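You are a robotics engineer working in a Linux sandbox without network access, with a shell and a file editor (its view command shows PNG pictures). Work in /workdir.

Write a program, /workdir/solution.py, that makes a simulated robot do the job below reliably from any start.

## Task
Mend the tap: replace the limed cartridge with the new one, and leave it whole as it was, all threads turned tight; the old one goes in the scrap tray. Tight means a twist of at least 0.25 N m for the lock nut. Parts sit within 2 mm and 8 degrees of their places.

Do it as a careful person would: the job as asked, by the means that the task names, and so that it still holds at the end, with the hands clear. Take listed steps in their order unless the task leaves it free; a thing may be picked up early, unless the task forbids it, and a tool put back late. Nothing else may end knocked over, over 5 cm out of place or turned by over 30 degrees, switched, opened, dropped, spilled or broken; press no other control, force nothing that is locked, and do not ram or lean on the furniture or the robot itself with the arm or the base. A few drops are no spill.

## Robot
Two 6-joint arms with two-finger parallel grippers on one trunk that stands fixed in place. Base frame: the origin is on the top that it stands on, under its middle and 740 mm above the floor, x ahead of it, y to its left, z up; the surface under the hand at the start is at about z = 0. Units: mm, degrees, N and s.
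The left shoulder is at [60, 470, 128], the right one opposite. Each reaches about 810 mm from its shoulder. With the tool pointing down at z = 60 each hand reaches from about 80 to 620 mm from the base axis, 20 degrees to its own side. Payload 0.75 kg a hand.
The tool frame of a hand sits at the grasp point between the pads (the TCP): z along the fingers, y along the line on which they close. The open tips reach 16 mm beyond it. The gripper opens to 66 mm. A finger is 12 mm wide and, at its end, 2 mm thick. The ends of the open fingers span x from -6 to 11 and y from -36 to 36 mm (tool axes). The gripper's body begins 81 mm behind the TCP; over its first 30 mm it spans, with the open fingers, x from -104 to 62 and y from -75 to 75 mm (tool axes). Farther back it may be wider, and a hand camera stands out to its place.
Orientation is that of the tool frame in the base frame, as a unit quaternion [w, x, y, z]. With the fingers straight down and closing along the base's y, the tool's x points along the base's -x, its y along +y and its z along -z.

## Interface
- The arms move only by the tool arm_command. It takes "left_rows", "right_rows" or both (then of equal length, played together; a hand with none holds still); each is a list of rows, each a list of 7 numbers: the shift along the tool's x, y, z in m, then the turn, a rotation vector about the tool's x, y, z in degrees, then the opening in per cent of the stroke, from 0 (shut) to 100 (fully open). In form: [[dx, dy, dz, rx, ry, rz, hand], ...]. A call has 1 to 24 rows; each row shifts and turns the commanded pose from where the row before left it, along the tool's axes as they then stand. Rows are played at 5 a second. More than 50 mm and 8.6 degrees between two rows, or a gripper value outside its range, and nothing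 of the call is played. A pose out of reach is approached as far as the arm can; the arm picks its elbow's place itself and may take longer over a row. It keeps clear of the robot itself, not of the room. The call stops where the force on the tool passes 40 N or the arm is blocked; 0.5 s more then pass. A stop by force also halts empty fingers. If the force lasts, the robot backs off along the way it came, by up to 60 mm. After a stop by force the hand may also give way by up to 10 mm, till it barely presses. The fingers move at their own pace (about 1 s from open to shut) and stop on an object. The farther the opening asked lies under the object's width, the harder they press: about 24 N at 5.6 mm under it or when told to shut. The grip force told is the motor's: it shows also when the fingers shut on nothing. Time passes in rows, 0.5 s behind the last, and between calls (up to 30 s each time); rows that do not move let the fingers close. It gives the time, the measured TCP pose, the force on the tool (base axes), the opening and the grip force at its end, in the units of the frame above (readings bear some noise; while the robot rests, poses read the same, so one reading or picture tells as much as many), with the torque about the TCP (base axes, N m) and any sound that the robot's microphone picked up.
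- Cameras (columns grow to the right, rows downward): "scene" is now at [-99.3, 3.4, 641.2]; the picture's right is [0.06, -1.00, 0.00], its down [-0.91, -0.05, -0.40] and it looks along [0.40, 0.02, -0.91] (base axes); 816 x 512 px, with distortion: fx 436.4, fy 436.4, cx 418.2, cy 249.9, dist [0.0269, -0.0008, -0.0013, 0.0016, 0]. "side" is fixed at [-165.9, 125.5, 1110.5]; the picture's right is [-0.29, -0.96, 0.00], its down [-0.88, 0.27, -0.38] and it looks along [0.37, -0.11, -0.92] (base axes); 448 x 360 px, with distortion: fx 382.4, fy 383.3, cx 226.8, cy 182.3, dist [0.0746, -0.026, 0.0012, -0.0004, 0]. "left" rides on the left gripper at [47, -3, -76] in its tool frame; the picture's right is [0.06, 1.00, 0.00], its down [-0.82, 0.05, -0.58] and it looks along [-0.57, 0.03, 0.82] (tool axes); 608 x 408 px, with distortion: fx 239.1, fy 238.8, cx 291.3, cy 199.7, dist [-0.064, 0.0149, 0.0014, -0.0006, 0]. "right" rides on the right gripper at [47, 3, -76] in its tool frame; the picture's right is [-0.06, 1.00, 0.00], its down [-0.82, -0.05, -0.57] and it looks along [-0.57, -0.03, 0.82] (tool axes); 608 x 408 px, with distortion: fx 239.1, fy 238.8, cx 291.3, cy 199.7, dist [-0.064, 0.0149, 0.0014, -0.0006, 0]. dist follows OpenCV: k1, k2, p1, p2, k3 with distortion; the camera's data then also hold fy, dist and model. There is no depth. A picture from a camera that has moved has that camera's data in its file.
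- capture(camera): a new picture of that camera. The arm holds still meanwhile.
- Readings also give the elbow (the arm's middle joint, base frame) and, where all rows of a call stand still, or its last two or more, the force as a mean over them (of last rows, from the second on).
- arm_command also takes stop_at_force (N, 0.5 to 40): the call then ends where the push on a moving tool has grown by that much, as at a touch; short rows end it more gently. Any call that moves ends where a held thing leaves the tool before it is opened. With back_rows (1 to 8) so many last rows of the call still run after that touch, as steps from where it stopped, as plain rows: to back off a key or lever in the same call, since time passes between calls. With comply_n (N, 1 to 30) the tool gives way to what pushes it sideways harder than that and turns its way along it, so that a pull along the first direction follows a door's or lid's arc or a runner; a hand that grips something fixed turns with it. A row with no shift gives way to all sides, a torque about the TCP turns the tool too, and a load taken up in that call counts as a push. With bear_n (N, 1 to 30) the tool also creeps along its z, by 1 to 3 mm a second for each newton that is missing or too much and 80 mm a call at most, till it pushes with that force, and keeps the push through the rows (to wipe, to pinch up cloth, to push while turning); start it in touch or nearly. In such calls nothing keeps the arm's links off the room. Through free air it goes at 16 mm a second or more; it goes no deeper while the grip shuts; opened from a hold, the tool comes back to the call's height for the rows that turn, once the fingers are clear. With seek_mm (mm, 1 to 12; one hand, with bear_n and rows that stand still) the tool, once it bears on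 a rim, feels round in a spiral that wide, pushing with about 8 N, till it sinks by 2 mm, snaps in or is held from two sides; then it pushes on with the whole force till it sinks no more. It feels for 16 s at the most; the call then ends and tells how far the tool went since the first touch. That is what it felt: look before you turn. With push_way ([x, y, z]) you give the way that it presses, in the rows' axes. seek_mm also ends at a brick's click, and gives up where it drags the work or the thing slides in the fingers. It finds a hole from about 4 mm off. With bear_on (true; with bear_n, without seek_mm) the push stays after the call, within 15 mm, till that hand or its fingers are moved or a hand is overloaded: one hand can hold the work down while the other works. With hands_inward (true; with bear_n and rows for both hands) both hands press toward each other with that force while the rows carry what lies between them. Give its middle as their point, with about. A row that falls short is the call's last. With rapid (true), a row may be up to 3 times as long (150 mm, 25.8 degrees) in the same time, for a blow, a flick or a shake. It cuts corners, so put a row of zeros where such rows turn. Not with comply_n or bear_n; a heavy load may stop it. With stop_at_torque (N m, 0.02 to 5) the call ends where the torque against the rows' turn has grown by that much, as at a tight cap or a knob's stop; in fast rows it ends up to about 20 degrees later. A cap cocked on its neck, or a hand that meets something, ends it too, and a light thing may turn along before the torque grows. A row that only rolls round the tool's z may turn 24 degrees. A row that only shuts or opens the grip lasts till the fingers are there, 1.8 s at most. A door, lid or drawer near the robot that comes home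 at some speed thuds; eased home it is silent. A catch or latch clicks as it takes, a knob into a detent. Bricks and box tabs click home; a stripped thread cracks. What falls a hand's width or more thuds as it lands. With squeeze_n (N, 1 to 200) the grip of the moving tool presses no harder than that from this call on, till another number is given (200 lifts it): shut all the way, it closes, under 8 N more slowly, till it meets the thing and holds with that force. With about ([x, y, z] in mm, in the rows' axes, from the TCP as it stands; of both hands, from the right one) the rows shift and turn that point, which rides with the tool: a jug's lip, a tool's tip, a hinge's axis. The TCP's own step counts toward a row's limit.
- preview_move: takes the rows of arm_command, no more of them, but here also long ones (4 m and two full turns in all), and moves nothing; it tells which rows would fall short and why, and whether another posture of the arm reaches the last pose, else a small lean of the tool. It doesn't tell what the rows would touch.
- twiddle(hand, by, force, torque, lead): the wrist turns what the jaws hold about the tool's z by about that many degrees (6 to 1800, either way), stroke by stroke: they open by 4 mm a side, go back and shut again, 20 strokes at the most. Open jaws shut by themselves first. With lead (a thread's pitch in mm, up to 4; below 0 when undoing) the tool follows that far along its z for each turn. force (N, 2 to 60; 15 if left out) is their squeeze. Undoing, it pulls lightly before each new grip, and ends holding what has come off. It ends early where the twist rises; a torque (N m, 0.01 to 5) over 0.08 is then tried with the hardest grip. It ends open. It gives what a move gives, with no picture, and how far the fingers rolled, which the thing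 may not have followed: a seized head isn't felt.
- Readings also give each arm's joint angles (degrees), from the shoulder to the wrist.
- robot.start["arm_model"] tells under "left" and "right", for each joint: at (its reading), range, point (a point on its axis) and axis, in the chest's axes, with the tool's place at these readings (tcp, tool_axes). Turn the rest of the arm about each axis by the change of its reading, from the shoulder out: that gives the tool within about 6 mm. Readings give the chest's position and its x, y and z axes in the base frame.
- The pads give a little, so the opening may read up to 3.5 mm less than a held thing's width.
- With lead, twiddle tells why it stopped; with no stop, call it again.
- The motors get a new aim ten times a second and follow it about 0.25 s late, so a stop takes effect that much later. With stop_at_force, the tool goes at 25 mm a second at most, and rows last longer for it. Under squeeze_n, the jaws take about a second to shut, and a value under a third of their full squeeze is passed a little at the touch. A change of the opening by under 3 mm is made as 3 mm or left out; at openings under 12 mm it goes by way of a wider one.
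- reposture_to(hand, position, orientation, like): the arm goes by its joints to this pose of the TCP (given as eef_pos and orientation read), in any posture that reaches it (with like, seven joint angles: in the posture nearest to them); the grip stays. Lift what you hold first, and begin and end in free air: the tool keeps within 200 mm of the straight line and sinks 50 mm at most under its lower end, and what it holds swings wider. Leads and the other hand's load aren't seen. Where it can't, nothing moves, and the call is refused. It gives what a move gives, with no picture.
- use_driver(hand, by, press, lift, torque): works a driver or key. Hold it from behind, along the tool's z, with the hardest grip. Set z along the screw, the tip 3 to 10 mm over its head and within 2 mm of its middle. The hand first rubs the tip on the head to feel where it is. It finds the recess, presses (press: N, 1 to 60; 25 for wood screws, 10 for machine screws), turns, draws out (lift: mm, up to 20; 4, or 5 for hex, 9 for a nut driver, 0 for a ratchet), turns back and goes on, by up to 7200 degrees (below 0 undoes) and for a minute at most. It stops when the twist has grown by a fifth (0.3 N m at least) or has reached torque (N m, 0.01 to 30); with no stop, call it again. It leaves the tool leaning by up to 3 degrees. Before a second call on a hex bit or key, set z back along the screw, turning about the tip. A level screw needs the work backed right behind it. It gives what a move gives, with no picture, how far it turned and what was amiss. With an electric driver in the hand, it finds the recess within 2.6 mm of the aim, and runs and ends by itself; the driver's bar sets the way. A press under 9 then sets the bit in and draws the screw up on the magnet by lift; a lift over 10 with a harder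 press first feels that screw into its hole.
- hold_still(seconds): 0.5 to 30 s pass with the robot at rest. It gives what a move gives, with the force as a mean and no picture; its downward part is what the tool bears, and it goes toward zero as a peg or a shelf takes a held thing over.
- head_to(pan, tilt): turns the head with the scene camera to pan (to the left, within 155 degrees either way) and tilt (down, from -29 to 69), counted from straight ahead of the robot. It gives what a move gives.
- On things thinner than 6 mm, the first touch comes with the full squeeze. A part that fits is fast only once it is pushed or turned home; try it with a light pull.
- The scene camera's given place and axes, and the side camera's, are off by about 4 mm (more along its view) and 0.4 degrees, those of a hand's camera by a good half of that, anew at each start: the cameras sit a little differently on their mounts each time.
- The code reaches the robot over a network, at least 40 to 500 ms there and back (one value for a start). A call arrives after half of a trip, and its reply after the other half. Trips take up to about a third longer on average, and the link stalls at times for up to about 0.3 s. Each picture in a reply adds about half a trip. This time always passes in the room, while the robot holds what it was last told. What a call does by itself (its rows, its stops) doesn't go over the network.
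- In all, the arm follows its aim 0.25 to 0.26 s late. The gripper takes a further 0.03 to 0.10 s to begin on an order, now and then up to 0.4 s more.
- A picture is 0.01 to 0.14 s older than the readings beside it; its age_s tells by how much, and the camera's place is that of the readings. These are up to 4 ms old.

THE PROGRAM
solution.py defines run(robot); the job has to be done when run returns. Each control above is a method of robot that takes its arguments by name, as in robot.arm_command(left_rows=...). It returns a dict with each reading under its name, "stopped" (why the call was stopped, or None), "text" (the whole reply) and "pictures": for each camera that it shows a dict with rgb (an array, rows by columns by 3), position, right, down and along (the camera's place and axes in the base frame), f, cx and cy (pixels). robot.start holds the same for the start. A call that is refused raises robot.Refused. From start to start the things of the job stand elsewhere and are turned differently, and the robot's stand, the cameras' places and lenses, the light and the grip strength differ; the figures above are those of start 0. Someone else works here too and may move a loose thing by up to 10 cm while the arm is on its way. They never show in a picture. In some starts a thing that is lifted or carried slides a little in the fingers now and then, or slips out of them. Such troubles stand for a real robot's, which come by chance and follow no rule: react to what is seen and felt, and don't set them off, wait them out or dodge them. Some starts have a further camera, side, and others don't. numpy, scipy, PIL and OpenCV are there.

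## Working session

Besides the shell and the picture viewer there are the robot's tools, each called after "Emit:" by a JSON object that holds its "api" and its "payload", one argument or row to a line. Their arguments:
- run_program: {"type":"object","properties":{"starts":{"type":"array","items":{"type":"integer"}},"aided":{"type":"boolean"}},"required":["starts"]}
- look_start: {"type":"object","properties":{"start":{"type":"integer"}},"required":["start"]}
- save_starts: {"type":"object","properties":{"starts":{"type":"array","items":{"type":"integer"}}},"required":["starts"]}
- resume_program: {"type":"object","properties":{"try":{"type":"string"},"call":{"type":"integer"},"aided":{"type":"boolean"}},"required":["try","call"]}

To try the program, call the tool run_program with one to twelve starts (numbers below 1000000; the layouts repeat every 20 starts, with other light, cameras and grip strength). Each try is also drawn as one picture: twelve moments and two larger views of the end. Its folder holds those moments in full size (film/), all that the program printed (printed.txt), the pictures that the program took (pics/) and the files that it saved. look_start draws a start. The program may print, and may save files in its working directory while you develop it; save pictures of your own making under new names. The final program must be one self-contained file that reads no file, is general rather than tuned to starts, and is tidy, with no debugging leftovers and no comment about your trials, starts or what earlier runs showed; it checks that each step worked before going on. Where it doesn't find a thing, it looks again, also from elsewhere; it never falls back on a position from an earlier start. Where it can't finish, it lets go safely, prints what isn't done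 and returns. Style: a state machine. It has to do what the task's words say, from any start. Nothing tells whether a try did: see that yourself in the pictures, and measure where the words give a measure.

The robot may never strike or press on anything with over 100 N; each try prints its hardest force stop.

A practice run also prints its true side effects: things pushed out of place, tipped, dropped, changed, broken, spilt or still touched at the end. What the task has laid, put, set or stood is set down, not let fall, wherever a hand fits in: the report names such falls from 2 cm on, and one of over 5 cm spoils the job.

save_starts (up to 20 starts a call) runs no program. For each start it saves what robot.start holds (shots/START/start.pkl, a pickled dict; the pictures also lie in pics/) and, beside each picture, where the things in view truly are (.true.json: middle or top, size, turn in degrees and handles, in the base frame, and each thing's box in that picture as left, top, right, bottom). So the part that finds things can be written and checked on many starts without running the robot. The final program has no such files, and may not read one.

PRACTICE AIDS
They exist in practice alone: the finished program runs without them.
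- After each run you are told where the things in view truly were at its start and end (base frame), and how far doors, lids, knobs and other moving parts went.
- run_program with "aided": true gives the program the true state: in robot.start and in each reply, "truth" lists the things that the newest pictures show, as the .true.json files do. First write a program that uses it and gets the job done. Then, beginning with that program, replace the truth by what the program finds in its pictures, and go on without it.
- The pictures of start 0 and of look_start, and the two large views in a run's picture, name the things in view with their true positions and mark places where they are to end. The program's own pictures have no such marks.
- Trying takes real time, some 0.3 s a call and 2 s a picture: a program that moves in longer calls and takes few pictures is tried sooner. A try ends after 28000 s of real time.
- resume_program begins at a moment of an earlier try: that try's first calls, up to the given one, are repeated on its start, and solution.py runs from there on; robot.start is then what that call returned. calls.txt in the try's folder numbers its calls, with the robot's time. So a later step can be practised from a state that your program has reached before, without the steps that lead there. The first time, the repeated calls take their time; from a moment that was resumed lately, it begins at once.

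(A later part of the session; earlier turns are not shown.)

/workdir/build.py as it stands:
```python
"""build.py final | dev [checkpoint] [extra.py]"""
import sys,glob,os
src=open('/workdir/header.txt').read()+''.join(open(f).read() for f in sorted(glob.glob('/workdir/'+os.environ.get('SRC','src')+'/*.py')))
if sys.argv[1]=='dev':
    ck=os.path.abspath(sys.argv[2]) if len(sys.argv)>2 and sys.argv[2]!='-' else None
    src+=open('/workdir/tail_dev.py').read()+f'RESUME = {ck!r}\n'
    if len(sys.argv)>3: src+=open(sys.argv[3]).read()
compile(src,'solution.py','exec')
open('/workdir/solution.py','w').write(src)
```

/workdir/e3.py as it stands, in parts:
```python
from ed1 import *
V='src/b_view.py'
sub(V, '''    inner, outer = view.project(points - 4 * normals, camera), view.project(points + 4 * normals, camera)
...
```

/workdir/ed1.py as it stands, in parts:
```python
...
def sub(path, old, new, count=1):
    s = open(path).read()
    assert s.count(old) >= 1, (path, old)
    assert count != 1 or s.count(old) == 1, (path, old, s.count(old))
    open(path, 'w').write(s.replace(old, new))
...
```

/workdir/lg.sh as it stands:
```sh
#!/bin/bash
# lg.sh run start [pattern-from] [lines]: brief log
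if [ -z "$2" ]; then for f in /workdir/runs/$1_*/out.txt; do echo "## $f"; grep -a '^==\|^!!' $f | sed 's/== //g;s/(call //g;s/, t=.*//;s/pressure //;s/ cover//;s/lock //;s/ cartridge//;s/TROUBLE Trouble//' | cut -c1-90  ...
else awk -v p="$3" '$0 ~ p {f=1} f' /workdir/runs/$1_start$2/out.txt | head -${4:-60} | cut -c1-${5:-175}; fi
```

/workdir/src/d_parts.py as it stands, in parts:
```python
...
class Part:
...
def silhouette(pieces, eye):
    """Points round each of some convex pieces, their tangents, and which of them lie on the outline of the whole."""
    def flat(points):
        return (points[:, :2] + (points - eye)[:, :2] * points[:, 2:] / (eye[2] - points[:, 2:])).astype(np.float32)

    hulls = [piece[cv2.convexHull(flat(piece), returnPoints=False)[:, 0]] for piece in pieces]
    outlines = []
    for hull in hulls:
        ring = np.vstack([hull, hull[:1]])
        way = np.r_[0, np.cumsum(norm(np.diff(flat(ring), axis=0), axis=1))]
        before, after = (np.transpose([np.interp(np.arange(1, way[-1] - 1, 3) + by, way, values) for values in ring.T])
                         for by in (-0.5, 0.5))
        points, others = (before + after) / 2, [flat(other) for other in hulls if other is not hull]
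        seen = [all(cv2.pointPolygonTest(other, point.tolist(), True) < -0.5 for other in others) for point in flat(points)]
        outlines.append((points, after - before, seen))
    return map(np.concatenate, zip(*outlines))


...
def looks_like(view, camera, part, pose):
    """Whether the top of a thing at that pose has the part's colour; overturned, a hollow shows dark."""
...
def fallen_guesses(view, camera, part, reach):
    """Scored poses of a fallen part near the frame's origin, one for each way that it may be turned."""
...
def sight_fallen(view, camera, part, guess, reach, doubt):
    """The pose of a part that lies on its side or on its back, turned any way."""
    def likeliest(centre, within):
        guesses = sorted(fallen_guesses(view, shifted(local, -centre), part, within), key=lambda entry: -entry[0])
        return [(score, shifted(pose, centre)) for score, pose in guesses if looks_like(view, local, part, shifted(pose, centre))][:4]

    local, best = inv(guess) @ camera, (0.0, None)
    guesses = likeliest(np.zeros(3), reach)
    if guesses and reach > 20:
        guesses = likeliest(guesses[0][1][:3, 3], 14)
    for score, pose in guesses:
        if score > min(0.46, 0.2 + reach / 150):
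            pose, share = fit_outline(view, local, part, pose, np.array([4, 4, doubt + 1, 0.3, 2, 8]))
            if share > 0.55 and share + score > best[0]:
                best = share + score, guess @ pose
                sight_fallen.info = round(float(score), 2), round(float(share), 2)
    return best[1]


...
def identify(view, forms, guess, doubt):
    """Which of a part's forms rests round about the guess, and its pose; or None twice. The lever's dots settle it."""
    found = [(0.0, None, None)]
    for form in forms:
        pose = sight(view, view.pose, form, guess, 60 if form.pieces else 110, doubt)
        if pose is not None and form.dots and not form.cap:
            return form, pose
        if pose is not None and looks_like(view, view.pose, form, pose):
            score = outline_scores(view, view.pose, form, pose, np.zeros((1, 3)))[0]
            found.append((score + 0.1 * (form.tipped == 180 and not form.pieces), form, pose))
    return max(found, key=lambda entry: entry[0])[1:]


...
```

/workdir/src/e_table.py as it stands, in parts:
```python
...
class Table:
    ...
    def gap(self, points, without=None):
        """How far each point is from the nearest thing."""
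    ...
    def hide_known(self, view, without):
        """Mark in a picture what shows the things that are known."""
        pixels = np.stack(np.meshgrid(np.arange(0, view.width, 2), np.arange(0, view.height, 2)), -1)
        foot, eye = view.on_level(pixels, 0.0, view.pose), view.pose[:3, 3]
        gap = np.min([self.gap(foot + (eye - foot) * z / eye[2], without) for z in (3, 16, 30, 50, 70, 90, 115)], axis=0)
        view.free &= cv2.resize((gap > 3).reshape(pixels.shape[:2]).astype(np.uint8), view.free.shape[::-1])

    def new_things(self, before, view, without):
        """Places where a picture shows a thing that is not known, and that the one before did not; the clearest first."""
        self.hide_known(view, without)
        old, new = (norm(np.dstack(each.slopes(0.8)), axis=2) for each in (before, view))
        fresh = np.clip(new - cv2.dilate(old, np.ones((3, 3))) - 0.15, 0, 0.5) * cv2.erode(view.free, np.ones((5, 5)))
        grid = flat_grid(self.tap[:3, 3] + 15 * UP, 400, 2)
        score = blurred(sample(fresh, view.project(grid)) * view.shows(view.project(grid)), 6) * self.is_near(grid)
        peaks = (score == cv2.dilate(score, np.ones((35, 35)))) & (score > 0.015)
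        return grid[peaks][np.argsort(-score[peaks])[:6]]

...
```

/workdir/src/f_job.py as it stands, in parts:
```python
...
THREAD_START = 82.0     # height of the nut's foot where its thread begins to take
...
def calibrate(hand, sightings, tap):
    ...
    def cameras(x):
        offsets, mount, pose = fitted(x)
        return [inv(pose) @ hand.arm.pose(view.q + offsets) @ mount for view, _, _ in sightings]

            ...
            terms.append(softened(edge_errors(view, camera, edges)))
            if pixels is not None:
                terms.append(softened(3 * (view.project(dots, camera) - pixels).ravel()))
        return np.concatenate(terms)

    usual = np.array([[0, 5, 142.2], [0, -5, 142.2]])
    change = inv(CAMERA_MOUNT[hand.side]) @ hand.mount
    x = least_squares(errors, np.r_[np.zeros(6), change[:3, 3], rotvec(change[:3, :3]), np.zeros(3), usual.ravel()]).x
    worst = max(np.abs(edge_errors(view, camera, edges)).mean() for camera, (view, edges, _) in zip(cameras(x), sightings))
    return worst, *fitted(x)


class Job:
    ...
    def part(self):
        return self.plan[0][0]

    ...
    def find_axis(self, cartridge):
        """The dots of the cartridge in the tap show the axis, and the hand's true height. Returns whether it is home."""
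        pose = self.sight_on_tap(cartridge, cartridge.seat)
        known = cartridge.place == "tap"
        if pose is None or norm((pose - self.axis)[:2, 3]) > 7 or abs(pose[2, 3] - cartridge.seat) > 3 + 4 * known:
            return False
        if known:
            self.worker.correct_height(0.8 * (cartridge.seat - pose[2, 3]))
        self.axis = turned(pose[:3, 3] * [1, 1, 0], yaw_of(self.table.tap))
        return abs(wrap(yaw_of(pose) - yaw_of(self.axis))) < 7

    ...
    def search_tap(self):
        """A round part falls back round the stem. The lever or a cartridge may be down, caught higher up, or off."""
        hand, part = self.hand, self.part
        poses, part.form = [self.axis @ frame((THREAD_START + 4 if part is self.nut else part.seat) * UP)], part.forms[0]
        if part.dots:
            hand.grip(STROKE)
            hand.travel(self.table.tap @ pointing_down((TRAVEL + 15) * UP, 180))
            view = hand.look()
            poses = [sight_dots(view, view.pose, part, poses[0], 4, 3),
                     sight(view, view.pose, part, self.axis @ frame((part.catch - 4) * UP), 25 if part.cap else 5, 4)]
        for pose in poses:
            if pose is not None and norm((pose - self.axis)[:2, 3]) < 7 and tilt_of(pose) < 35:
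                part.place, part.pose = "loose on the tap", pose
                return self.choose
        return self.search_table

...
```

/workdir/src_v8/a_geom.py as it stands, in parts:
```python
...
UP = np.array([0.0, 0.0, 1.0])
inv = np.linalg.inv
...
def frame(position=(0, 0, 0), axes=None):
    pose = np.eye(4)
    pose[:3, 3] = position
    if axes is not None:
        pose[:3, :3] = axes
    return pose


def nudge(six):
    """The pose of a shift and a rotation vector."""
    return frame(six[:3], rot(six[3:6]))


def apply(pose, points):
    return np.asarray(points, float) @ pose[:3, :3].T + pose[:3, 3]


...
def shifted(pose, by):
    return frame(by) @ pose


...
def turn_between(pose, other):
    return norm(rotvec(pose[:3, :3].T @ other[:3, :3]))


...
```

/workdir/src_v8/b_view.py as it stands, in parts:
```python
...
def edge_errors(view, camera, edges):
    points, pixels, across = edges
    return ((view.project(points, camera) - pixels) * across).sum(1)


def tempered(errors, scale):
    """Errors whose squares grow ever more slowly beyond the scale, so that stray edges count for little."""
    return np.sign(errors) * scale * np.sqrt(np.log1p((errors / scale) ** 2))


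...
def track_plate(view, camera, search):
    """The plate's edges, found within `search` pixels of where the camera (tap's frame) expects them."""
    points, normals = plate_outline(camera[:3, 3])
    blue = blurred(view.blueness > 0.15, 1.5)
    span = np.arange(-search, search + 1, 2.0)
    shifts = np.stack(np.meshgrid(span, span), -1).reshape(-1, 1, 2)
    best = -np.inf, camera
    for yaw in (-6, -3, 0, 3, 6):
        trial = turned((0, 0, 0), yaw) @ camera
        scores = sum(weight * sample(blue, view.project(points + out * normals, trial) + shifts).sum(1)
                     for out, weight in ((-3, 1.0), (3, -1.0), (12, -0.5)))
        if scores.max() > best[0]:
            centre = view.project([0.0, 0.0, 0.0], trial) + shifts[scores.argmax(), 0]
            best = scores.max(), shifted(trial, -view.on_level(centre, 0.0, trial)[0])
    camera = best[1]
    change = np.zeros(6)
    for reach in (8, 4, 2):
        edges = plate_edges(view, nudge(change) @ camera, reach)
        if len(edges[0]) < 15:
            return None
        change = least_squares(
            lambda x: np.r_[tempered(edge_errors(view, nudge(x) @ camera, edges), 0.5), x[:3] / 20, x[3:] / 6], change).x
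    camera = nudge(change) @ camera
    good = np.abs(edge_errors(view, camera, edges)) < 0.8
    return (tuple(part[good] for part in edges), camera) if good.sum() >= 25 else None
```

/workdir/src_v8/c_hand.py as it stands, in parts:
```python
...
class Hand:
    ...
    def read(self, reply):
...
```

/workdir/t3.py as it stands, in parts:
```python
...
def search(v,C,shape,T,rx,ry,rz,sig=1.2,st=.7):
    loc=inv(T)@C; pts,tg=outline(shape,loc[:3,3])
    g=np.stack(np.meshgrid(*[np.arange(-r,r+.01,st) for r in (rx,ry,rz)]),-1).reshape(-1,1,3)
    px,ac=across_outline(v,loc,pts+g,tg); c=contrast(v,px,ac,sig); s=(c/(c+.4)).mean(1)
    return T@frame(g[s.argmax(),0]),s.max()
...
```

```bash
cd /workdir && sed -n 381,720p src/f_job.py
```

```text
        """Look for a part in all its forms, till views from two sides agree on its form and pose."""
        hand, usual = self.hand, yaw_of(part.pose)
        for place in filter(self.table.is_near, self.likely_places(part)):
            seen, aside = [], 40
            for looks, turn in enumerate((180, 250, 110, 0, 180)):
                view = self.hover(place, usual + turn, aside) if seen or looks < 2 else None
                if view is None:
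                    break
                self.table.hide_known(view, part)
                form, pose = identify(view, part.forms, turned(place * [1, 1, 0], usual), hand.doubt)
                if form is None or not self.table.is_free_for(part, form, pose):
                    continue
                if any(form is same and agree(form, pose, other, hand.doubt) for same, other in seen):
                    part.form, part.place, part.pose = form, "table", pose
                    return
                seen.append((form, pose))
                place, aside = pose[:3, 3], 40 if abs(form.handle) > 40 else -26
        self.change_hands(self.other_hand)
        raise Trouble(f"the {part.name} is not to be found")

    def best_grasp(self, part, opening):
        """The usual grasp on a part, or one that is turned or leans as far as it takes to have room and reach."""
        options = []
        for turn, lean in itertools.product(range(-170, 181, 10), (0, 12, -12, 24, -24)):
            if abs(unit(turn)[1]) > (0.1 if part.tipped == 90 else 0.7 if part.handle else 1):
                continue
            grasp = part.grasp(turn, lean)
            room = self.table.room_for_hand(part.pose @ grasp, opening, part)
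            eye = (frame(45 * UP) @ grasp @ self.hand.mount)[:3, 3]
            hidden = self.table.gap(apply(part.pose, np.linspace(part.height * UP, eye, 8)), part).min() < 5
            regrasp = lean != 0 or (bool(part.dots) and abs(turn) > 20)
            cost = abs(turn) / 10 + 0.8 * abs(lean) + 10 * regrasp + 30 * hidden + 6 * max(0, 9 - room)
            options.append((cost, grasp))
        for _, grasp in sorted(options, key=lambda option: option[0]):
            if self.hand.reaches(part.pose @ grasp):
                return grasp
        self.change_hands(self.other_hand)
        raise Trouble(f"the {part.name} is out of reach")

    def see_again(self, view, part, reach, turn=25):
        """Better a part's pose. One that stands has to be seen where it was; one that lies was just made sure of."""
        pose = sight(view, view.pose, part, part.pose, reach, 2 + self.hand.doubt)
        if pose is not None and abs(wrap(yaw_of(pose) - yaw_of(part.pose))) <= (25 if part.pieces else turn):
            part.pose = pose
        elif not part.pieces:
            raise Trouble(f"the {part.name} is no longer where it was")

    def fetch(self):
        """Find a part on the table and pick it up; a fallen one so that it can be stood up, if there is room to."""
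        hand, part = self.hand, self.part
        view = self.hover(part.pose[:3, 3], yaw_of(part.pose) + 180, 40 if part.handle > 40 else -26)
        if view is None:
            self.change_hands(self.other_hand)
            raise Trouble(f"the {part.name} is out of sight")
        self.see_again(view, part, 14 + 2 * hand.doubt + 20 * bool(part.dots), 180)
        opening = min(STROKE, part.width + 18)
        to_right = part.tipped and part is not self.old and hand is self.worker and all(
            hand.reaches(pose) and self.table.room_for_hand(pose, opening, part) > 4
            for pose in part.pose @ part.righting())
        grasp = part.righting()[0] if to_right else self.best_grasp(part, opening)

        def over(lift):
            return part.pose @ frame(lift * UP) @ grasp

        def come_down(lift):
            if not hand.feel(over(lift), step=min(lift, 15)):
                raise Trouble(f"something is in the way to the {part.name}")

        high = max(part.height + TIPS + 22 - part.grip, 45)
        hand.travel(over(high))
        come_down(high)
        self.see_again(hand.look(), part, 8 + hand.doubt)
        hand.grip(opening)
        come_down(part.height + TIPS + 4 - part.grip)
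        self.see_again(hand.look(), part, 3 + hand.doubt / 2)
        come_down(7)
        goal = over(0)[:3, 3]
        hand.lower(goal - 12 * UP * (part.height < TIPS))
        if hand.position[2] > goal[2] + 2 + hand.doubt:
            raise Trouble(f"the fingers ran into the {part.name}")
        self.close_on(part, part.pose)
        hand.load, part.place = part, "hand"
        if to_right:
            return self.turn_over
        self.step_clear(part)
        hand.rise()
        return self.choose

    def swing(self, form, spot, *stations):
        """Take the pads through stations of a form's swing over a spot, from the first of them, where they are."""
        way = np.vstack([np.linspace(start, end, 2 + int(abs(start[2] - end[2]) / 8))[1:]
                         for start, end in zip(stations, stations[1:])])
        if self.hand.move(*(spot @ form.station(*station) for station in way), step=6):
            raise Trouble(f"there is no room to turn the {form.name} over")

    def turn_over(self):
        """Swing the wrist round a fallen part and set it down; take it anew till it stands as it should."""
        hand, part = self.hand, self.part
        while True:
            form, spot, (x, _, lean) = part.form, part.pose, part.swing[-1]
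            self.swing(form, spot, (0, form.grip - PADS[2], form.swing[0][2]), *form.swing)
            hand.lower(apply(spot, [x, 0, 0]), PADS)
            part.form, part.place, hand.load = part.forms[form.becomes], "table", None
            part.pose, low = spot @ frame([x, 0, 0]), apply(inv(spot) @ hand.pose, PADS)[2]
            hand.grip(hand.width + 12)
            if not part.tipped:
                break
            self.swing(form, spot, (x, low, lean), *reversed(form.swing))
            hand.lower(apply(part.pose, (part.grip - PADS[2]) * UP), PADS)
            self.close_on(part, part.pose)
            hand.load, part.place = part, "hand"
        up, out, _ = 35 * unit(-lean)
        self.swing(form, spot, (x, low, lean), (x + out, low + up, lean), (x + out, low + 60, 0))
        self.locate(part)
        if part.tipped:
            raise Trouble(f"the {part.name} has not stayed upright")
        return self.choose

    def step_clear(self, part):
        """Draw a part that was just taken from beside or under its neighbour."""
        def room(shift):
            return self.table.gap(apply(part.pose, circle(part.radius, 20.0, 24)) + shift).min()

        if room(0) < 6:
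            shift = max((9 * unit(angle) for angle in range(0, 360, 20)), key=room)
            self.hand.move(shifted(self.hand.pose, shift + 3 * UP), step=3)

    # ------------------------------------------------------------ putting parts away

    def measure_held(self, part):
        """See how the part sits in the fingers. Returns whether it was made out."""
        if part.tipped:
            return False
        hand = self.hand
        view = hand.look()
        lean = math.degrees(math.atan2(-part.held[0, 2], -part.held[2, 2]))
        guess = frame(part.held[:3, 3], rot([0, lean, 0]) @ np.diag([1.0, -1, -1]))
        if part.dots:
            pose = (sight_cartridge if part is self.new else sight_dots)(view, hand.mount, part, guess, 10, 6)
        else:
            pose = sight_round(view, hand.mount, part, guess, 5, 4, tilts=(0, -6, 6, -12, 12))
        if pose is None or abs(apply(pose, part.grip * UP)[1]) > 4 or (part.dots and turn_between(pose, part.held) > 35):
            return False
        turn = heading(part.held[:3, 0])
        part.held = pose if part.dots or abs(turn) > 25 else pose @ turned((0, 0, 0), -turn)
        return True

    def set_down(self, spot):
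        """Stand the held part on a spot, and let go."""
        hand = self.hand
        part = hand.load
        goal = spot @ inv(part.held)
        if not hand.reaches(goal):
            goal = spot @ inv(frame(part.held[:3, 3], np.diag([1.0, -1, -1])))
        hand.travel(goal)
        if hand.feel(shifted(goal, (7 + hand.doubt) * UP), step=12):
            hand.lower(spot[:3, 3] - (12 + 1.5 * hand.doubt) * UP, part.held[:3, 3])
        if self.foot() > spot[2, 3] + min(part.height, SLIDE) + 1.5 * hand.doubt:
            self.table.litter.append(spot[:3, 3])
            raise Trouble(f"something lies where the {part.name} was to stand")
        part.pose, part.place, hand.load = at_height(levelled(hand.pose @ part.held), spot[2, 3]), "table", None
        if not part.dots:
            part.pose = turned(part.pose[:3, 3], yaw_of(spot))
        hand.grip(part.width + 18)
        hand.rise()

    def leave_for(self, taker):
        """Stand the held part on a free spot where that hand can take it, and stand it up if it has fallen."""
        hand, part = self.hand, self.part
        grasps = part.righting() if part.tipped and taker is hand else [part.grasp()]
        grips = [(hand, inv(part.held))] + [(taker, grasp) for grasp in grasps]
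        self.set_down(self.table.free_spot(part, grips, TURNS if part.tipped or taker is not hand else (0,)))
        self.change_hands(taker)

    def park(self):
        """Stand the held part on the table, for the working hand."""
        self.measure_held(self.part)
        self.leave_for(self.worker)
        if self.part.tipped:
            raise Trouble(f"the {self.part.name} has yet to be stood up")
        return self.choose

    def landing(self):
        """Where in the tray the hand can stand the cartridge that it holds, or None."""
        hand, part, tray = self.hand, self.old, self.table.tray
        nearer = unit(heading(hand.arm.shoulder - tray[:3, 3]))
        for shift, turn in itertools.product((0, 18), TURNS):
            spot = turned(tray[:3, 3] + shift * nearer + TRAY_FLOOR * UP, yaw_of(self.table.tap) + turn)
            spot = spot @ frame([-0.3 * part.handle, 0, 0])
            goal = spot @ inv(part.held)
            if hand.reaches(shifted(goal, -15 * nearer)) and self.table.room_for_hand(goal, STROKE, "tray") > 20:
                return spot
        return None

    def scrap(self):
        """Stand the limed cartridge in the tray, or leave it where the other hand can take it."""
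        hand, part, table = self.hand, self.old, self.table
        self.measure_held(part)
        for _ in range(4):
            spot = self.landing()
            if spot is None:
                self.leave_for(self.other_hand)
                self.relays += 1
                if self.relays > 2:
                    raise Trouble("neither hand reaches the tray")
                return self.choose
            hand.travel(spot @ inv(part.held))
            tray = find_tray(hand.look(), spot[:3, 3], 130)
            if tray is None:
                self.look_for_tray()
                continue
            moved = norm((tray[:3, 3] - table.tray[:3, 3])[:2])
            if moved < 12 + 1.5 * hand.doubt:
                self.set_down(spot)
                return self.check_tray
            table.tray = tray
        raise Trouble("the tray is not to be found")

    def in_tray(self):
        """Look into the tray for the limed cartridge."""
        hand, table = self.hand, self.table
        for _ in range(2):
            view = self.hover(table.tray[:3, 3], yaw_of(hand.pose)) or hand.look()
            tray = find_tray(view, table.tray[:3, 3], 130)
            if tray is not None:
                table.tray = tray
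                return something_in(view, tray)
            self.look_for_tray()
        return False

    def check_tray(self):
        if not self.in_tray():
            raise Trouble("the limed cartridge is not in the tray")
        self.old.place = "tray"
        return self.choose

    def look_for_tray(self):
        tray = find_tray(self.overview(), [250, 0], 400)
        if tray is not None:
            self.table.tray = tray

    def change_hands(self, hand):
        if hand is not self.hand:
            self.stand_aside(self.hand)
            self.hand = hand

    # ------------------------------------------------------------ putting parts on

    def foot(self):
        """How high the held part's foot is."""
        return (self.hand.pose @ self.part.held)[2, 3]

    def fit(self):
        """Lower the held part on to the tap, feeling for the way where it catches."""
        hand, part = self.hand, self.part
        hand.travel(self.seated(part) @ part.grasp())
        if not self.measure_held(part) or tilt_of(part.held) > 9 or abs(wrap(heading(part.held[:3, 0]))) > 28:
            self.park()
            raise Trouble(f"the {part.name} has to be taken anew")
        rest = THREAD_START if part is self.nut else part.seat
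        point, axis = part.held[:3, 3], self.axis[:3, 3]
        hand.travel(self.seated(part) @ inv(part.held))
        for over in (25, 9):
            if self.foot() > part.catch + over + 2:
                hand.feel(self.axis @ frame((part.catch + over) * UP) @ inv(part.held), step=5)
        hand.lower(axis + (part.catch + 2) * UP, point)
        for attempt in range(7):
            twist = 12 if part is self.nut else min(1.5 * attempt, 3 if part is self.lever else 8)
            hand.grope(axis, point, 2 + 0.5 * attempt, twist)
            if self.foot() < part.catch - 2.5:
                hand.lower(axis + (rest - 2) * UP, point)
            if self.foot() < rest + (4.5 if part is self.nut else 2.5):
                break
        else:
            hand.rise()
            if self.failures:
                self.park()
            raise Trouble(f"the {part.name} does not go on")
        if part.dots:
            hand.bear(10 if part is self.lever else 5, 6)
        hand.load, part.pose, part.place = None, self.axis @ frame(max(rest, self.foot()) * UP), "loose on the tap"
        hand.grip(part.width + 16)
        if part is self.nut:
            self.wound = 0.0
            return self.tighten
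        return self.inspect

    def inspect(self):
        """The dots show whether the cartridge or the lever is down in its place and turned as it should be."""
        part = self.part
        if part is self.new and not self.find_axis(part):
            raise Trouble("the new cartridge is not in its place")
        if part is self.lever:
            pose = self.sight_on_tap(part, part.seat)
            if pose is None or pose[2, 3] > part.seat + 3 or abs(wrap(yaw_of(pose) - yaw_of(self.axis))) > 7:
                raise Trouble("the lever is not in its place")
        part.place, part.pose = "tap", None
        return self.choose

    def twist(self, by):
        """Roll the wrist a little, and read the twist that then stands."""
        self.hand.send([[0, 0, 0, 0, 0, by]] + [[0] * 6] * 3)
        return self.hand.moment[2]

    def tighten(self):
        """Screw the lock nut down in strokes of the wrist, till the twist shows that it is tight."""
        hand, nut = self.hand, self.nut
        start = WRIST_SWING * np.sign(hand.arm.axes[5, 2])
        self.threaded, idle = True, []
        for stroke in range(8):
            self.regrip_nut(start, max(THREAD_START - self.wound / 270, nut.seat))
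            stopped = hand.roll(2 * WRIST_SWING - 36, 12, bear_n=2, stop_at_torque=0.25)
            self.wound += abs(hand.q[5] - start)
            if not stopped:
                idle.append(self.twist(3))
                continue
            friction, twists = np.clip(np.median(idle or [0.1]), 0.0, 0.25), [0.0]
            while len(twists) < 13 and twists[-1] < TIGHT:
                twists.append(self.twist(3) - friction)
            if twists[-1] < TIGHT and np.median(twists[-5:]) < TIGHT_AT_LEAST:
                continue
            self.twist(-2)
            hand.grip(nut.width + 18)
            if self.wound < THREAD_LENGTH:
                break
            nut.place, nut.pose = "tap", None
            return self.choose
        raise Trouble("the lock nut does not screw home")


def run(robot):
    Job(robot).run()
```

```bash
cd /workdir && cp -r src src_v9 && python3 - <<'E'
from ed1 import *
V='src/b_view.py'
sub(P, "            found.append((score + 0.1 * (form.tipped == 180 and not form.pieces), form, pose))", "            found.append((score + (form.tipped == 180) * (0.04 if form.pieces else 0.1), form, pose))")
sub(P, """        guesses = sorted(fallen_guesses(view, shifted(local, -centre), part, within), key=lambda entry: -entry[0])
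        return [(score, shifted(pose, centre)) for score, pose in guesses if looks_like(view, local, part, shifted(pose, centre))][:4]
""", """        scored = sorted(fallen_guesses(view, shifted(local, -centre), part, within), key=lambda entry: -entry[0])
        scored = [(score, shifted(pose, centre)) for score, pose in scored]
        return [(score, pose) for score, pose in scored if looks_like(view, local, part, pose)][:4]
""")
sub(P, """                sight_fallen.info = round(float(score), 2), round(float(share), 2)
""", "")
E
awk 'length>120{print FILENAME": "FNR": "length}' src/*.py; grep -n "\.info\|\.area\|\.score" src/*.py
```

```text
src/b_view.py: 192: 121
src/d_parts.py: 221: 124
src/d_parts.py: 288: 122
src/e_table.py: 146: 121
src/e_table.py: 150: 122
src/f_job.py: 44: 123
src/f_job.py: 169: 121
src/f_job.py: 230: 121
src/f_job.py: 522: 121
```

```bash
cd /workdir && python3 - <<'E'
from ed1 import *
V='src/b_view.py'
sub(V, """        change = least_squares(
            lambda x: np.r_[tempered(edge_errors(view, nudge(x) @ camera, edges), 0.5), x[:3] / 20, x[3:] / 6], change).x
""", """        change = least_squares(lambda x: np.r_[tempered(edge_errors(view, nudge(x) @ camera, edges), 0.5),
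                                               x[:3] / 20, x[3:] / 6], change).x
""")
sub(P, """        seen = [all(cv2.pointPolygonTest(other, point.tolist(), True) < -0.5 for other in others) for point in flat(points)]
""", """        seen = [all(cv2.pointPolygonTest(other, point.tolist(), True) < -0.5 for other in others)
                for point in flat(points)]
""")
sub(P, """        change = least_squares(
            lambda x: np.r_[tempered(edge_errors(view, inv(pose @ nudge(x)) @ camera, edges), 0.5), x / leeway], change).x
""", """        change = least_squares(lambda x: np.r_[tempered(edge_errors(view, inv(pose @ nudge(x)) @ camera, edges), 0.5),
                                               x / leeway], change).x
""")
sub(T, """        gap = np.min([self.gap(foot + (eye - foot) * z / eye[2], without) for z in (3, 16, 30, 50, 70, 90, 115)], axis=0)
""", """        gap = np.min([self.gap(foot + (eye - foot) * z / eye[2], without) for z in (3, 16, 30, 50, 70, 90, 115)], 0)
""")
sub(T, '''"""Places where a picture shows a thing that is not known, and that the one before did not; the clearest first."""''',
 '''"""Places where a picture shows an unknown thing that the one before did not; the clearest first."""''')
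sub(J, """    worst = max(np.abs(edge_errors(view, camera, edges)).mean() for camera, (view, edges, _) in zip(cameras(x), sightings))
""", """    worst = max(np.abs(edge_errors(view, camera, edges)).mean()
                for camera, (view, edges, _) in zip(cameras(x), sightings))
""")
sub(J, '''"""The dots of the cartridge in the tap show the axis, and the hand's true height. Returns whether it is home."""''',
 '''"""The dots of the cartridge in the tap show the axis and the hand's height. Returns whether it is home."""''')
sub(J, """        poses, part.form = [self.axis @ frame((THREAD_START + 4 if part is self.nut else part.seat) * UP)], part.forms[0]
""", """        part.form = part.forms[0]
        poses = [self.axis @ frame((THREAD_START + 4 if part is self.nut else part.seat) * UP)]
""")
sub(J, """        if pose is None or abs(apply(pose, part.grip * UP)[1]) > 4 or (part.dots and turn_between(pose, part.held) > 35):
            return False
""", """        if pose is None or abs(apply(pose, part.grip * UP)[1]) > 4:
            return False
        if part.dots and turn_between(pose, part.held) > 35:
            return False
""")
E
awk 'length>120{print FILENAME": "FNR": "length}' src/*.py; python3 build.py dev -
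```

```text
(no output)
```

Emit:
{"api": "run_program", "payload": {
  "starts": [201,203,205,207,209,210],
  "aided": true
}}

```text
start 201: the program ran to its end; ended at 795 s after 455 calls; force stops 0; side effects: none; picture: runs/058_start201/film.png
truly, at the start (base frame, mm): cartridge middle [276.0, 255.0, 40.0], turned -128.0 degrees; dome cover middle [238.0, 120.0, 95.0], turned -90.0 degrees; tap lever middle [204.0, 120.0, 132.0], turned -90.0 degrees; scrap tray top [247.0, -105.0, 4.0], turned -116.0 degrees; toilet roll middle [418.0, -500.0, 49.0], turned -11.0 degrees; leaflet middle [469.0, 132.0, 133.0], turned -85.0 degrees; airer arm middle [498.0, -220.0, 6.0], turned 6.0 degrees
truly, at the end (base frame, mm): cartridge middle [238.0, 120.0, 93.0], turned -91.0 degrees; dome cover middle [237.0, 120.0, 95.0], turned -91.0 degrees; tap lever middle [204.0, 120.0, 132.0], turned -91.0 degrees; limed cartridge middle [252.0, -105.0, 44.0], turned -91.0 degrees; scrap tray top [247.0, -105.0, 4.0], turned -116.0 degrees; toilet roll middle [418.0, -500.0, 49.0], turned -11.0 degrees; airer arm middle [498.0, -220.0, 6.0], turned 6.0 degrees; leaflet middle [469.0, 132.0, 133.0], turned -85.0 degrees
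The lever is on the table.
The dome cover is on the table.
The lock nut is on the table.
The pressure ring is on the table.
The limed cartridge is in the tray.
The new cartridge is on the tap.
The pressure ring is on the tap.
The lock nut is on the tap.
The dome cover is on the tap.
The lever is on the tap.
The tap is mended.

start 203: the program ran to its end; ended at 892 s after 465 calls; force stops 0; side effects: none; picture: runs/058_start203/film.png
truly, at the start (base frame, mm): cartridge middle [199.0, 155.0, 40.0], turned 49.0 degrees; dome cover middle [338.0, 120.0, 95.0], turned -90.0 degrees; tap lever middle [304.0, 120.0, 132.0], turned -90.0 degrees; scrap tray top [249.0, -147.0, 4.0], turned -61.0 degrees; scrap tray middle [249.0, -147.0, 15.0], turned -61.0 degrees; leaflet middle [564.0, 68.0, 133.0], turned -98.0 degrees
truly, at the end (base frame, mm): cartridge middle [338.0, 120.0, 93.0], turned -92.0 degrees; dome cover middle [338.0, 120.0, 95.0], turned -91.0 degrees; tap lever middle [304.0, 121.0, 132.0], turned -91.0 degrees; limed cartridge middle [257.0, -149.0, 44.0], turned -90.0 degrees; scrap tray top [249.0, -147.0, 4.0], turned -61.0 degrees; toilet roll middle [518.0, -500.0, 49.0], turned -11.0 degrees; scrap tray middle [249.0, -147.0, 15.0], turned -61.0 degrees
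The lever is on the table.
The dome cover is on the table.
The lock nut is on the table.
The pressure ring is on the table.
The limed cartridge is in the tray.
The new cartridge is on the tap.
The pressure ring is on the tap.
The lock nut is on the tap.
The dome cover is on the tap.
The lever is on the tap.
The tap is mended.

start 205: the program ran to its end; ended at 1151 s after 635 calls; force stops 0; side effects: none; picture: runs/058_start205/film.png
truly, at the start (base frame, mm): cartridge middle [145.0, 218.0, 40.0], turned 123.0 degrees; dome cover middle [238.0, 170.0, 95.0], turned -90.0 degrees; tap lever middle [204.0, 170.0, 132.0], turned -90.0 degrees; scrap tray top [151.0, -110.0, 4.0], turned -93.0 degrees; toilet roll middle [418.0, -450.0, 49.0], turned -11.0 degrees; leaflet middle [468.0, 186.0, 133.0], turned -97.0 degrees
truly, at the end (base frame, mm): cartridge middle [238.0, 170.0, 93.0], turned -94.0 degrees; dome cover middle [237.0, 170.0, 95.0], turned -90.0 degrees; tap lever middle [204.0, 171.0, 133.0], turned -91.0 degrees; limed cartridge middle [156.0, -110.0, 44.0], turned -90.0 degrees; scrap tray top [151.0, -110.0, 4.0], turned -93.0 degrees; toilet roll middle [418.0, -450.0, 49.0], turned -11.0 degrees; leaflet middle [468.0, 186.0, 133.0], turned -97.0 degrees
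The lever is on the table.
The dome cover is on the table.
The lock nut is on the table.
Setback: the cartridge came up with the ring.
The pressure ring is on the table.
The limed cartridge is in the tray.
Setback: the new cartridge has to be taken anew.
The new cartridge is on the tap.
The pressure ring is on the tap.
The lock nut is on the tap.
The dome cover is on the tap.
Setback: the lever is no longer where it was.
Setback: the lever does not go on.
The lever is on the tap.
The tap is mended.

start 207: the program ran to its end; ended at 770 s after 455 calls; force stops 0; side effects: none; picture: runs/058_start207/film.png
truly, at the start (base frame, mm): cartridge middle [195.0, 272.0, 40.0], turned -146.0 degrees; dome cover middle [288.0, 120.0, 95.0], turned -90.0 degrees; tap lever middle [254.0, 120.0, 132.0], turned -90.0 degrees; scrap tray top [219.0, -97.0, 4.0], turned -109.0 degrees; toilet roll middle [468.0, -500.0, 49.0], turned -11.0 degrees; leaflet middle [523.0, 124.0, 133.0], turned -98.0 degrees
truly, at the end (base frame, mm): cartridge middle [288.0, 120.0, 93.0], turned -92.0 degrees; dome cover middle [288.0, 120.0, 95.0], turned -91.0 degrees; tap lever middle [254.0, 121.0, 132.0], turned -92.0 degrees; limed cartridge middle [222.0, -93.0, 44.0], turned -91.0 degrees; scrap tray top [219.0, -97.0, 4.0], turned -110.0 degrees; toilet roll middle [468.0, -500.0, 49.0], turned -11.0 degrees; airer arm middle [548.0, -220.0, 6.0], turned 6.0 degrees
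The lever is on the table.
The dome cover is on the table.
The lock nut is on the table.
The pressure ring is on the table.
The limed cartridge is in the tray.
The new cartridge is on the tap.
The pressure ring is on the tap.
The lock nut is on the tap.
The dome cover is on the tap.
The lever is on the tap.
The tap is mended.

start 209: the program ran to its end; ended at 715 s after 436 calls; force stops 0; side effects: none; picture: runs/058_start209/film.png
truly, at the start (base frame, mm): cartridge middle [340.0, 116.0, 40.0], turned 75.0 degrees; dome cover middle [238.0, 170.0, 95.0], turned -90.0 degrees; tap lever middle [204.0, 170.0, 132.0], turned -90.0 degrees; scrap tray top [231.0, -19.0, 4.0], turned -109.0 degrees; toilet roll middle [418.0, -450.0, 49.0], turned -11.0 degrees; leaflet middle [529.0, 116.0, 133.0], turned -87.0 degrees
truly, at the end (base frame, mm): cartridge middle [238.0, 170.0, 93.0], turned -90.0 degrees; dome cover middle [238.0, 170.0, 95.0], turned -90.0 degrees; tap lever middle [204.0, 170.0, 132.0], turned -90.0 degrees; limed cartridge middle [231.0, -21.0, 44.0], turned -90.0 degrees; scrap tray top [231.0, -19.0, 4.0], turned -109.0 degrees; toilet roll middle [418.0, -450.0, 49.0], turned -11.0 degrees
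The lever is on the table.
The dome cover is on the table.
The lock nut is on the table.
The pressure ring is on the table.
The limed cartridge is in the tray.
The new cartridge is on the tap.
The pressure ring is on the tap.
The lock nut is on the tap.
The dome cover is on the tap.
The lever is on the tap.
The tap is mended.

start 210: the program ran to its end; ended at 881 s after 470 calls; force stops 0; side effects: none; picture: runs/058_start210/film.png
truly, at the start (base frame, mm): cartridge middle [240.0, 143.0, 40.0], turned 48.0 degrees; dome cover middle [338.0, 170.0, 95.0], turned -90.0 degrees; tap lever middle [304.0, 170.0, 132.0], turned -90.0 degrees; scrap tray top [167.0, -73.0, 4.0], turned -87.0 degrees; toilet roll middle [518.0, -450.0, 49.0], turned -11.0 degrees; leaflet middle [567.0, 106.0, 133.0], turned -86.0 degrees
truly, at the end (base frame, mm): cartridge middle [338.0, 170.0, 93.0], turned -91.0 degrees; dome cover middle [339.0, 170.0, 95.0], turned -89.0 degrees; tap lever middle [304.0, 170.0, 132.0], turned -91.0 degrees; limed cartridge middle [169.0, -73.0, 44.0], turned -60.0 degrees; scrap tray top [167.0, -73.0, 4.0], turned -87.0 degrees; toilet roll middle [518.0, -450.0, 49.0], turned -11.0 degrees
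The lever is on the table.
The dome cover is on the table.
The lock nut is on the table.
The pressure ring is on the table.
The limed cartridge is in the tray.
Setback: the new cartridge has to be taken anew.
The new cartridge is on the tap.
The pressure ring is on the tap.
The lock nut is on the tap.
The dome cover is on the tap.
The lever is on the tap.
The tap is mended.
```

```bash
cd /workdir && ./lg.sh 058 205 '== fetch lever' 90 170 | sed 's/  */ /g;s/{.*//'
```

```text
== fetch lever (call 485, t=867)
 [486] l1 opening=66 [-2.5 -0.1 106.7][0.4 0.4] y179.7 F=[2 0 1] Mz=-0.07 w=66.0 
 [487] l8 [-3.9 1.3 174.9][-0.3 1.3] y179.9 F=[ 0 1 -3] Mz=-0.04 w=66.0 
 [488] l7 [47.8 142.8 184.4][-0.3 -1.] y179.6 F=[ 4 -4 1] Mz=0.03 w=66.0 
 [490] LOOK tap lever=[ 43.8 143. 17. ]/-91.0/t0
 sight_dots lever: [75.5 144.8 0.][0. 0.] y-0.2
 [491] l2 [74.7 144.3 180.8][-0.2 0.1] y179.7 F=[-4 1 -2] Mz=0.05 w=66.0 
 [492] l8 sforce=12 [74.3 146. 71.4][0.1 0.] y179.9 F=[1 0 2] Mz=-0.02 w=66.0 
 [494] LOOK tap lever=[ -1.2 173. 17. ]/-95.0/t0
 sight_dots lever: None
!! TROUBLE Trouble the lever is no longer where it was
== recover lever (call 494, t=882)
 [495] l1 opening=80 [73.9 146.3 70.8][0. 0.1] y179.9 F=[0 0 2] Mz=0.0 w=66.0 
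 [496] l12 [72.2 147.9 180.6][-0.1 -0.1] y179.9 F=[-1 0 -3] Mz=0.05 w=66.0 
== search_table lever (call 496, t=887)
 [497] l1 opening=66 [72.7 147.6 181.8][0.1 -0.1] y179.9 F=[-1 0 -3] Mz=0.05 w=66.0 
 [498] l3 [117.5 144.5 182.4][-0. -0.1] y179.8 F=[-4 2 -2] Mz=0.06 w=66.0 
 [500] LOOK tap lever=[ -1.2 173. 17. ]/-95.0/t0
 sight_dots lever: [29.5 173.2 0.4][0. 0.] y-4.0
 identify tipped 0/0 [29.5 173.2 0.4][0. 0.] y-4.0
 [501] l1 opening=66 [118. 144.4 182.9][0. -0.1] y179.8 F=[-3 1 -1] Mz=0.07 w=66.0 
 [502] l12 [44.3 211.5 184.9][0.3 -0.] y-110.1 F=[ 3 -2 1] Mz=-0.04 w=66.0 
 [504] LOOK tap lever=[ -1.2 173. 17. ]/-95.0/t0
 sight_dots lever: None
 sight_fallen lever: None 
 sight_fallen lever: None 
 sight_fallen lever: None 
 identify None
 [505] l1 opening=66 [43.7 212. 184.8][0.2 0.] y-109.9 F=[ 2 -2 1] Mz=-0.09 w=66.0 
 [506] l24 [42.1 166.3 181.7][-0. 0.3] y21.8 F=[-2 2 -2] Mz=-0.08 w=66.0 
 [507] l17 [43.1 135. 181.6][-0. 0.1] y110.0 F=[-3 3 -2] Mz=-0.08 w=66.0 
 [509] LOOK tap lever=[ -1.2 173. 17. ]/-95.0/t0
 sight_dots lever: [30.3 172.6 1.][0. 0.] y-5.0
 identify tipped 0/0 [30.3 172.6 1.][0. 0.] y-5.0
== fetch lever (call 509, t=912)
 [510] l1 opening=66 [43.5 134.7 182.1][0.1 0.] y110.0 F=[-2 3 -2] Mz=-0.08 w=66.0 
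 [511] l24 [24.3 155.7 182.4][0.3 -0.2] y-31.2 F=[ 3 -3 1] Mz=0.04 w=66.0 
 [512] l24 [5.4 174. 183.3][0.3 0.] y-173.0 F=[ 2 -3 2] Mz=0.04 w=66.0 
 [513] l3 [3.9 175.7 183.5][0.3 -0.2] y175.4 F=[ 3 -2 1] Mz=0.09 w=66.0 
 [515] LOOK tap lever=[ -1.2 173. 17. ]/-95.0/t0
 sight_dots lever: [29.8 172.6 0.8][0. 0.] y-4.3
 [516] l2 [27.2 173.7 179.4][-0.2 0.2] y175.4 F=[-4 2 -2] Mz=0.08 w=66.0 
 [517] l8 sforce=12 [30.1 172. 74.4][0. 0.2] y175.7 F=[0 1 3] Mz=0.01 w=66.0 
 [519] LOOK tap lever=[ -1.2 173. 17. ]/-95.0/t0
 sight_dots lever: [31.1 171.4 1.2][0. 0.] y-4.7
 [520] l1 opening=61 [29.3 171.6 73.7][-0.1 0.] y175.7 F=[ 0 -1 1] Mz=0.01 w=60.9 
 [521] l2 sforce=12 [30.4 171. 53.3][-0. -0.1] y174.9 F=[0 0 2] Mz=0.08 w=60.9 
 [523] LOOK tap lever=[ -1.2 173. 17. ]/-95.0/t0
 sight_dots lever: [31. 171.3 -0.1][0. 0.] y-4.9
 [524] l4 sforce=12 [28.6 170.8 27.7][0.1 -0.2] y175.2 F=[0 0 2] Mz=0.05 w=60.9 
 [525] l2 [30.1 171.3 24.6][0.4 -0.] y175.1 F=[0 0 3] Mz=-0.01 w=60.9 
 [526] l2 [29.7 171.5 22.3][0.4 -0.] y175.1 F=[1 1 2] Mz=-0.05 w=60.9 
 [527] l2 [29.9 171.2 20.3][0.3 0.1] y175.1 F=[0 0 3] Mz=-0.01 w=60.9 
 [528] l1 opening=0 [30.2 171.9 20.1][0.3 0.2] y175.1 F=[0 0 1] Mz=0.07 w=42.9 
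 [529] l17 [29.7 172.3 179.8][0.5 0.3] y175.2 F=[ 0 0 -4] Mz=0.03 w=42.9 
== fit lever (call 529, t=951)
 [530] l7 [-2. -0.1 180.8][-0.2 0.6] y-179.9 F=[-3 5 -3] Mz=-0.05 w=42.9 
 [532] LOOK tap lever=[-32.2 -2. 177. ]/-90.0/t1
 sight_dots lever: [2.4 0.1 18.6][0.3 0.] y-179.8
 [533] l2 [-2.6 -0.9 182.1][0.3 0.2] y-179.6 F=[ 3 -5 0] Mz=-0.07 w=42.9 
 [534] l2 sforce=12 [-1.2 1.1 176.5][0.2 -0.] y-179.3 F=[ 2 -6 0] Mz=0.04 w=42.9 
 [535] l4 sforce=12 [-1.7 0.4 160.9][0.4 -0.1] y-179.4 F=[1 0 2] Mz=-0.05 w=42.9 
 [536] l2 [-3.5 0.4 158.3][0.4 -0.] y-179.5 F=[0 0 1] Mz=-0.03 w=42.9 
 [537] l2 [-2.2 -0.1 155.7][0.7 0.1] y-179.5 F=[1 1 2] Mz=-0.05 w=42.9 
 [538] l2 [-2.7 0.9 153.][0.6 0.2] y-179.5 F=[1 0 2] Mz=0.01 w=42.9 
 [539] l23 bear_n=1.8 [-1.4 -0.1 138.9][0.8 -0.] y-179.5 F=[-1 2 1] Mz=-0.02 w=42.9 
 [540] l2 [-1.3 -0.1 137.7][0.8 -0.1] y-179.5 F=[ 2 -1 5] Mz=-0.07 w=42.9 
 [541] l2 [-1.3 -0. 137.7][0.8 -0.1] y-179.5 F=[0 1 9] Mz=0.0 w=42.9 
 [542] l23 bear_n=1.8 [-1.4 0.1 137.7][0.6 0.] y179.9 F=[ 3 -2 5] Mz=-0.1 w=42.9 
 [543] l2 [-1.4 0.1 137.7][0.6 -0.] y-179.7 F=[ 3 -2 8] Mz=-0.1 w=42.9 
 [544] l2 [-1.4 -0. 137.7][0.7 -0.2] y-179.5 F=[ 4 -2 13] Mz=-0.05 w=42.9 
 [545] l23 bear_n=1.8 [-1.6 0.1 137.7][0.5 -0.1] y-179.6 F=[ 7 -8 1] Mz=-0.17 w=42.9 
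 [546] l2 [-1.6 0.1 137.7][0.5 -0.1] y-179.4 F=[ 7 -5 6] Mz=-0.09 w=42.9 
 [547] l2 [-1.5 0.1 137.7][0.4 -0.1] y-179.3 F=[ 6 -8 9] Mz=-0.09 w=42.9 
 [548] l23 bear_n=1.8 [-1.6 0.2 137.8][0.3 0.1] y-179.5 F=[ 10 -10 -3] Mz=-0.23 w=42.9 
 [549] l2 [-1.6 0.2 137.8][0.3 0.1] y-179.4 F=[ 9 -10 0] Mz=-0.2 w=42.9 
 [550] l2 [-1.5 0. 137.7][0.3 0.] y-179.3 F=[ 11 -14 8] Mz=-0.2 w=42.9 
 [551] l2 [-1.6 0.1 137.7][0.4 -0.1] y-179.3 F=[ 11 -14 11] Mz=-0.14 w=42.9 
 [552] l23 bear_n=1.8 [-3. 0.3 137.6][-0.1 0.1] y-179.5 F=[ 10 -14 4] Mz=-0.29 w=42.9 
 [553] l2 [-2.9 0.2 137.5][-0.1 0.1] y-179.5 F=[ 10 -13 7] Mz=-0.21 w=42.9 
 [554] l2 [-3. 0.3 137.5][-0.1 0.1] y-179.5 F=[ 10 -15 13] Mz=-0.22 w=42.9 
 [555] l23 bear_n=1.8 [-5.2 0.1 137.6][-0.4 0.5] y-179.1 F=[ 10 -15 0] Mz=-0.04 w=42.3 
 [556] l2 [-5.2 0. 137.4][-0.1 0.6] y-179.3 F=[ 9 -16 8] Mz=0.06 w=42.3 
 [557] l2 [-5.2 -0. 137.5][0. 0.4] y-179.3 F=[ 9 -18 11] Mz=0.06 w=42.3 
 [558] l23 bear_n=1.8 [-5.3 0.1 137.5][0.2 0.7] y179.8 F=[ 11 -20 4] Mz=-0.07 w=42.3 
 [559] l2 [-5.3 0.1 137.4][0.2 0.7] y-180.0 F=[ 7 -15 6] Mz=-0.06 w=42.3 
 [560] l2 [-5.2 0.1 137.5][0.3 0.7] y-180.0 F=[ 9 -20 12] Mz=-0.05 w=42.3 
 [561] l5 [-12.7 13.7 170.6][-1.9 4.8] y-179.9 F=[ 0 -1 -4] Mz=0.04 w=42.3 
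== park lever (call 561, t=1016)
 [563] LOOK tap lever=[-38.2 18. 168. ]/-100.0/t5
```

```bash
cd /workdir && cat > t60.py <<'E'
import re,glob,collections,numpy as np
rest={'lever':115.7,'dome cover':76.4,'lock nut':82,'pressure ring':95,'new cartridge':54}
R=collections.defaultdict(list)
for f in sorted(glob.glob('runs/04[4-9]_*/out.txt')+glob.glob('runs/0[5-9]*_*/out.txt')):
    txt=open(f,errors='ignore').read()
    for b in re.split(r'\n(?===)',txt):
        m=re.match(r'== fit (.*) \(call (\d+)',b)
        if not m: continue
        name=m.group(1)
        s=re.search(r'sight_\w+ .*?: \[\s*(\S+)\s+(\S+)\s+([^\]\s]+)\s*\]',b)
        if not s: continue
        held=float(s.group(3))
        zs=[];g=0
        for l in b.split('\n'):
            mm=re.match(r' \[\d+\] l\d+ (.*?)\[\s*(\S+)\s+(\S+)\s+([^\]\s]+)\s*\]',l)
            if mm:
                if 'bear_n=1.8' in mm.group(1): g+=1
                if g and 'opening' not in mm.group(1) and ('bear_n=1.8' in mm.group(1) or 'bear' not in mm.group(1)): zs.append((g,float(mm.group(4))-held-rest[name]))
        if zs:
            first=min(z for k,z in zs if k==1)
            R[name].append((g,round(min(z for _,z in zs),1),round(first,1),'not go on' in b,f.split('/')[1],m.group(2)))
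for n,v in R.items():
    ok=[x for x in v if not x[3]]
    print(n,len(v),'gropes',collections.Counter(x[0] for x in v),'final',np.percentile([x[1] for x in ok],[0,10,50,90,100]))
    for x in v:
        if x[0]>1: print('    ',x)
E
python3 t60.py
```

```text
new cartridge 55 gropes Counter({1: 42, 2: 8, 7: 3, 3: 1, 5: 1}) final [-2.6  -2.   -0.4   0.88  1.8 ]
     (7, -2.5, 29.3, False, '044_start14', '181')
     (7, 28.8, 29.3, True, '044_start14', '236')
     (3, -1.7, 28.8, False, '044_start14', '264')
     (7, 28.3, 28.3, True, '044_start14', '308')
     (5, 1.8, 2.3, False, '048_start11', '269')
     (2, 1.8, 33.1, False, '048_start15', '282')
     (2, -1.1, 27.3, False, '048_start16', '268')
     (2, 0.0, 31.9, False, '048_start16', '331')
     (2, 0.2, 31.8, False, '049_start41', '242')
     (2, -0.7, 31.4, False, '053_start24', '383')
     (2, -0.3, 30.7, False, '054_start31', '282')
     (2, -0.4, 30.8, False, '058_start207', '238')
     (2, -1.1, 30.9, False, '058_start209', '214')
pressure ring 48 gropes Counter({1: 44, 2: 4}) final [-1.8  -0.06  0.5   1.13  1.8 ]
     (2, 0.3, 20.0, False, '044_start11', '248')
     (2, 1.1, 17.6, False, '048_start14', '257')
     (2, 0.2, 20.8, False, '048_start16', '420')
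     (2, 0.5, 20.9, False, '049_start42', '295')
lock nut 48 gropes Counter({1: 39, 2: 7, 3: 1, 7: 1}) final [-1.1   0.9   1.8   2.69  5.  ]
     (2, 2.6, 6.7, False, '044_start10', '290')
     (3, 0.9, 8.5, False, '044_start11', '277')
     (2, 1.0, 6.1, False, '044_start3', '276')
     (2, 0.4, 7.1, False, '044_start6', '271')
     (2, 3.8, 8.6, False, '048_start29', '307')
     (2, 1.8, 8.7, False, '049_start59', '358')
     (2, 2.0, 9.4, False, '054_start22', '347')
     (7, 5.0, 7.0, False, '054_start24', '372')
     (2, 1.3, 6.3, False, '058_start210', '325')
dome cover 46 gropes Counter({1: 41, 2: 5}) final [-1.9 -0.4  0.5  1.5  2.5]
     (2, 2.5, 2.6, False, '048_start15', '512')
     (2, 1.9, 33.9, False, '048_start29', '456')
     (2, 1.1, 32.9, False, '049_start57', '390')
     (2, 1.6, 33.0, False, '054_start21', '630')
     (2, 0.6, 32.5, False, '054_start22', '458')
lever 44 gropes Counter({1: 41, 2: 2, 7: 1}) final [-1.6  -0.97  0.6   1.6   3.1 ]
     (2, -1.6, 13.6, False, '044_start13', '358')
     (7, 3.1, 3.4, False, '058_start205', '529')
     (2, 2.3, 16.6, False, '058_start205', '608')
```

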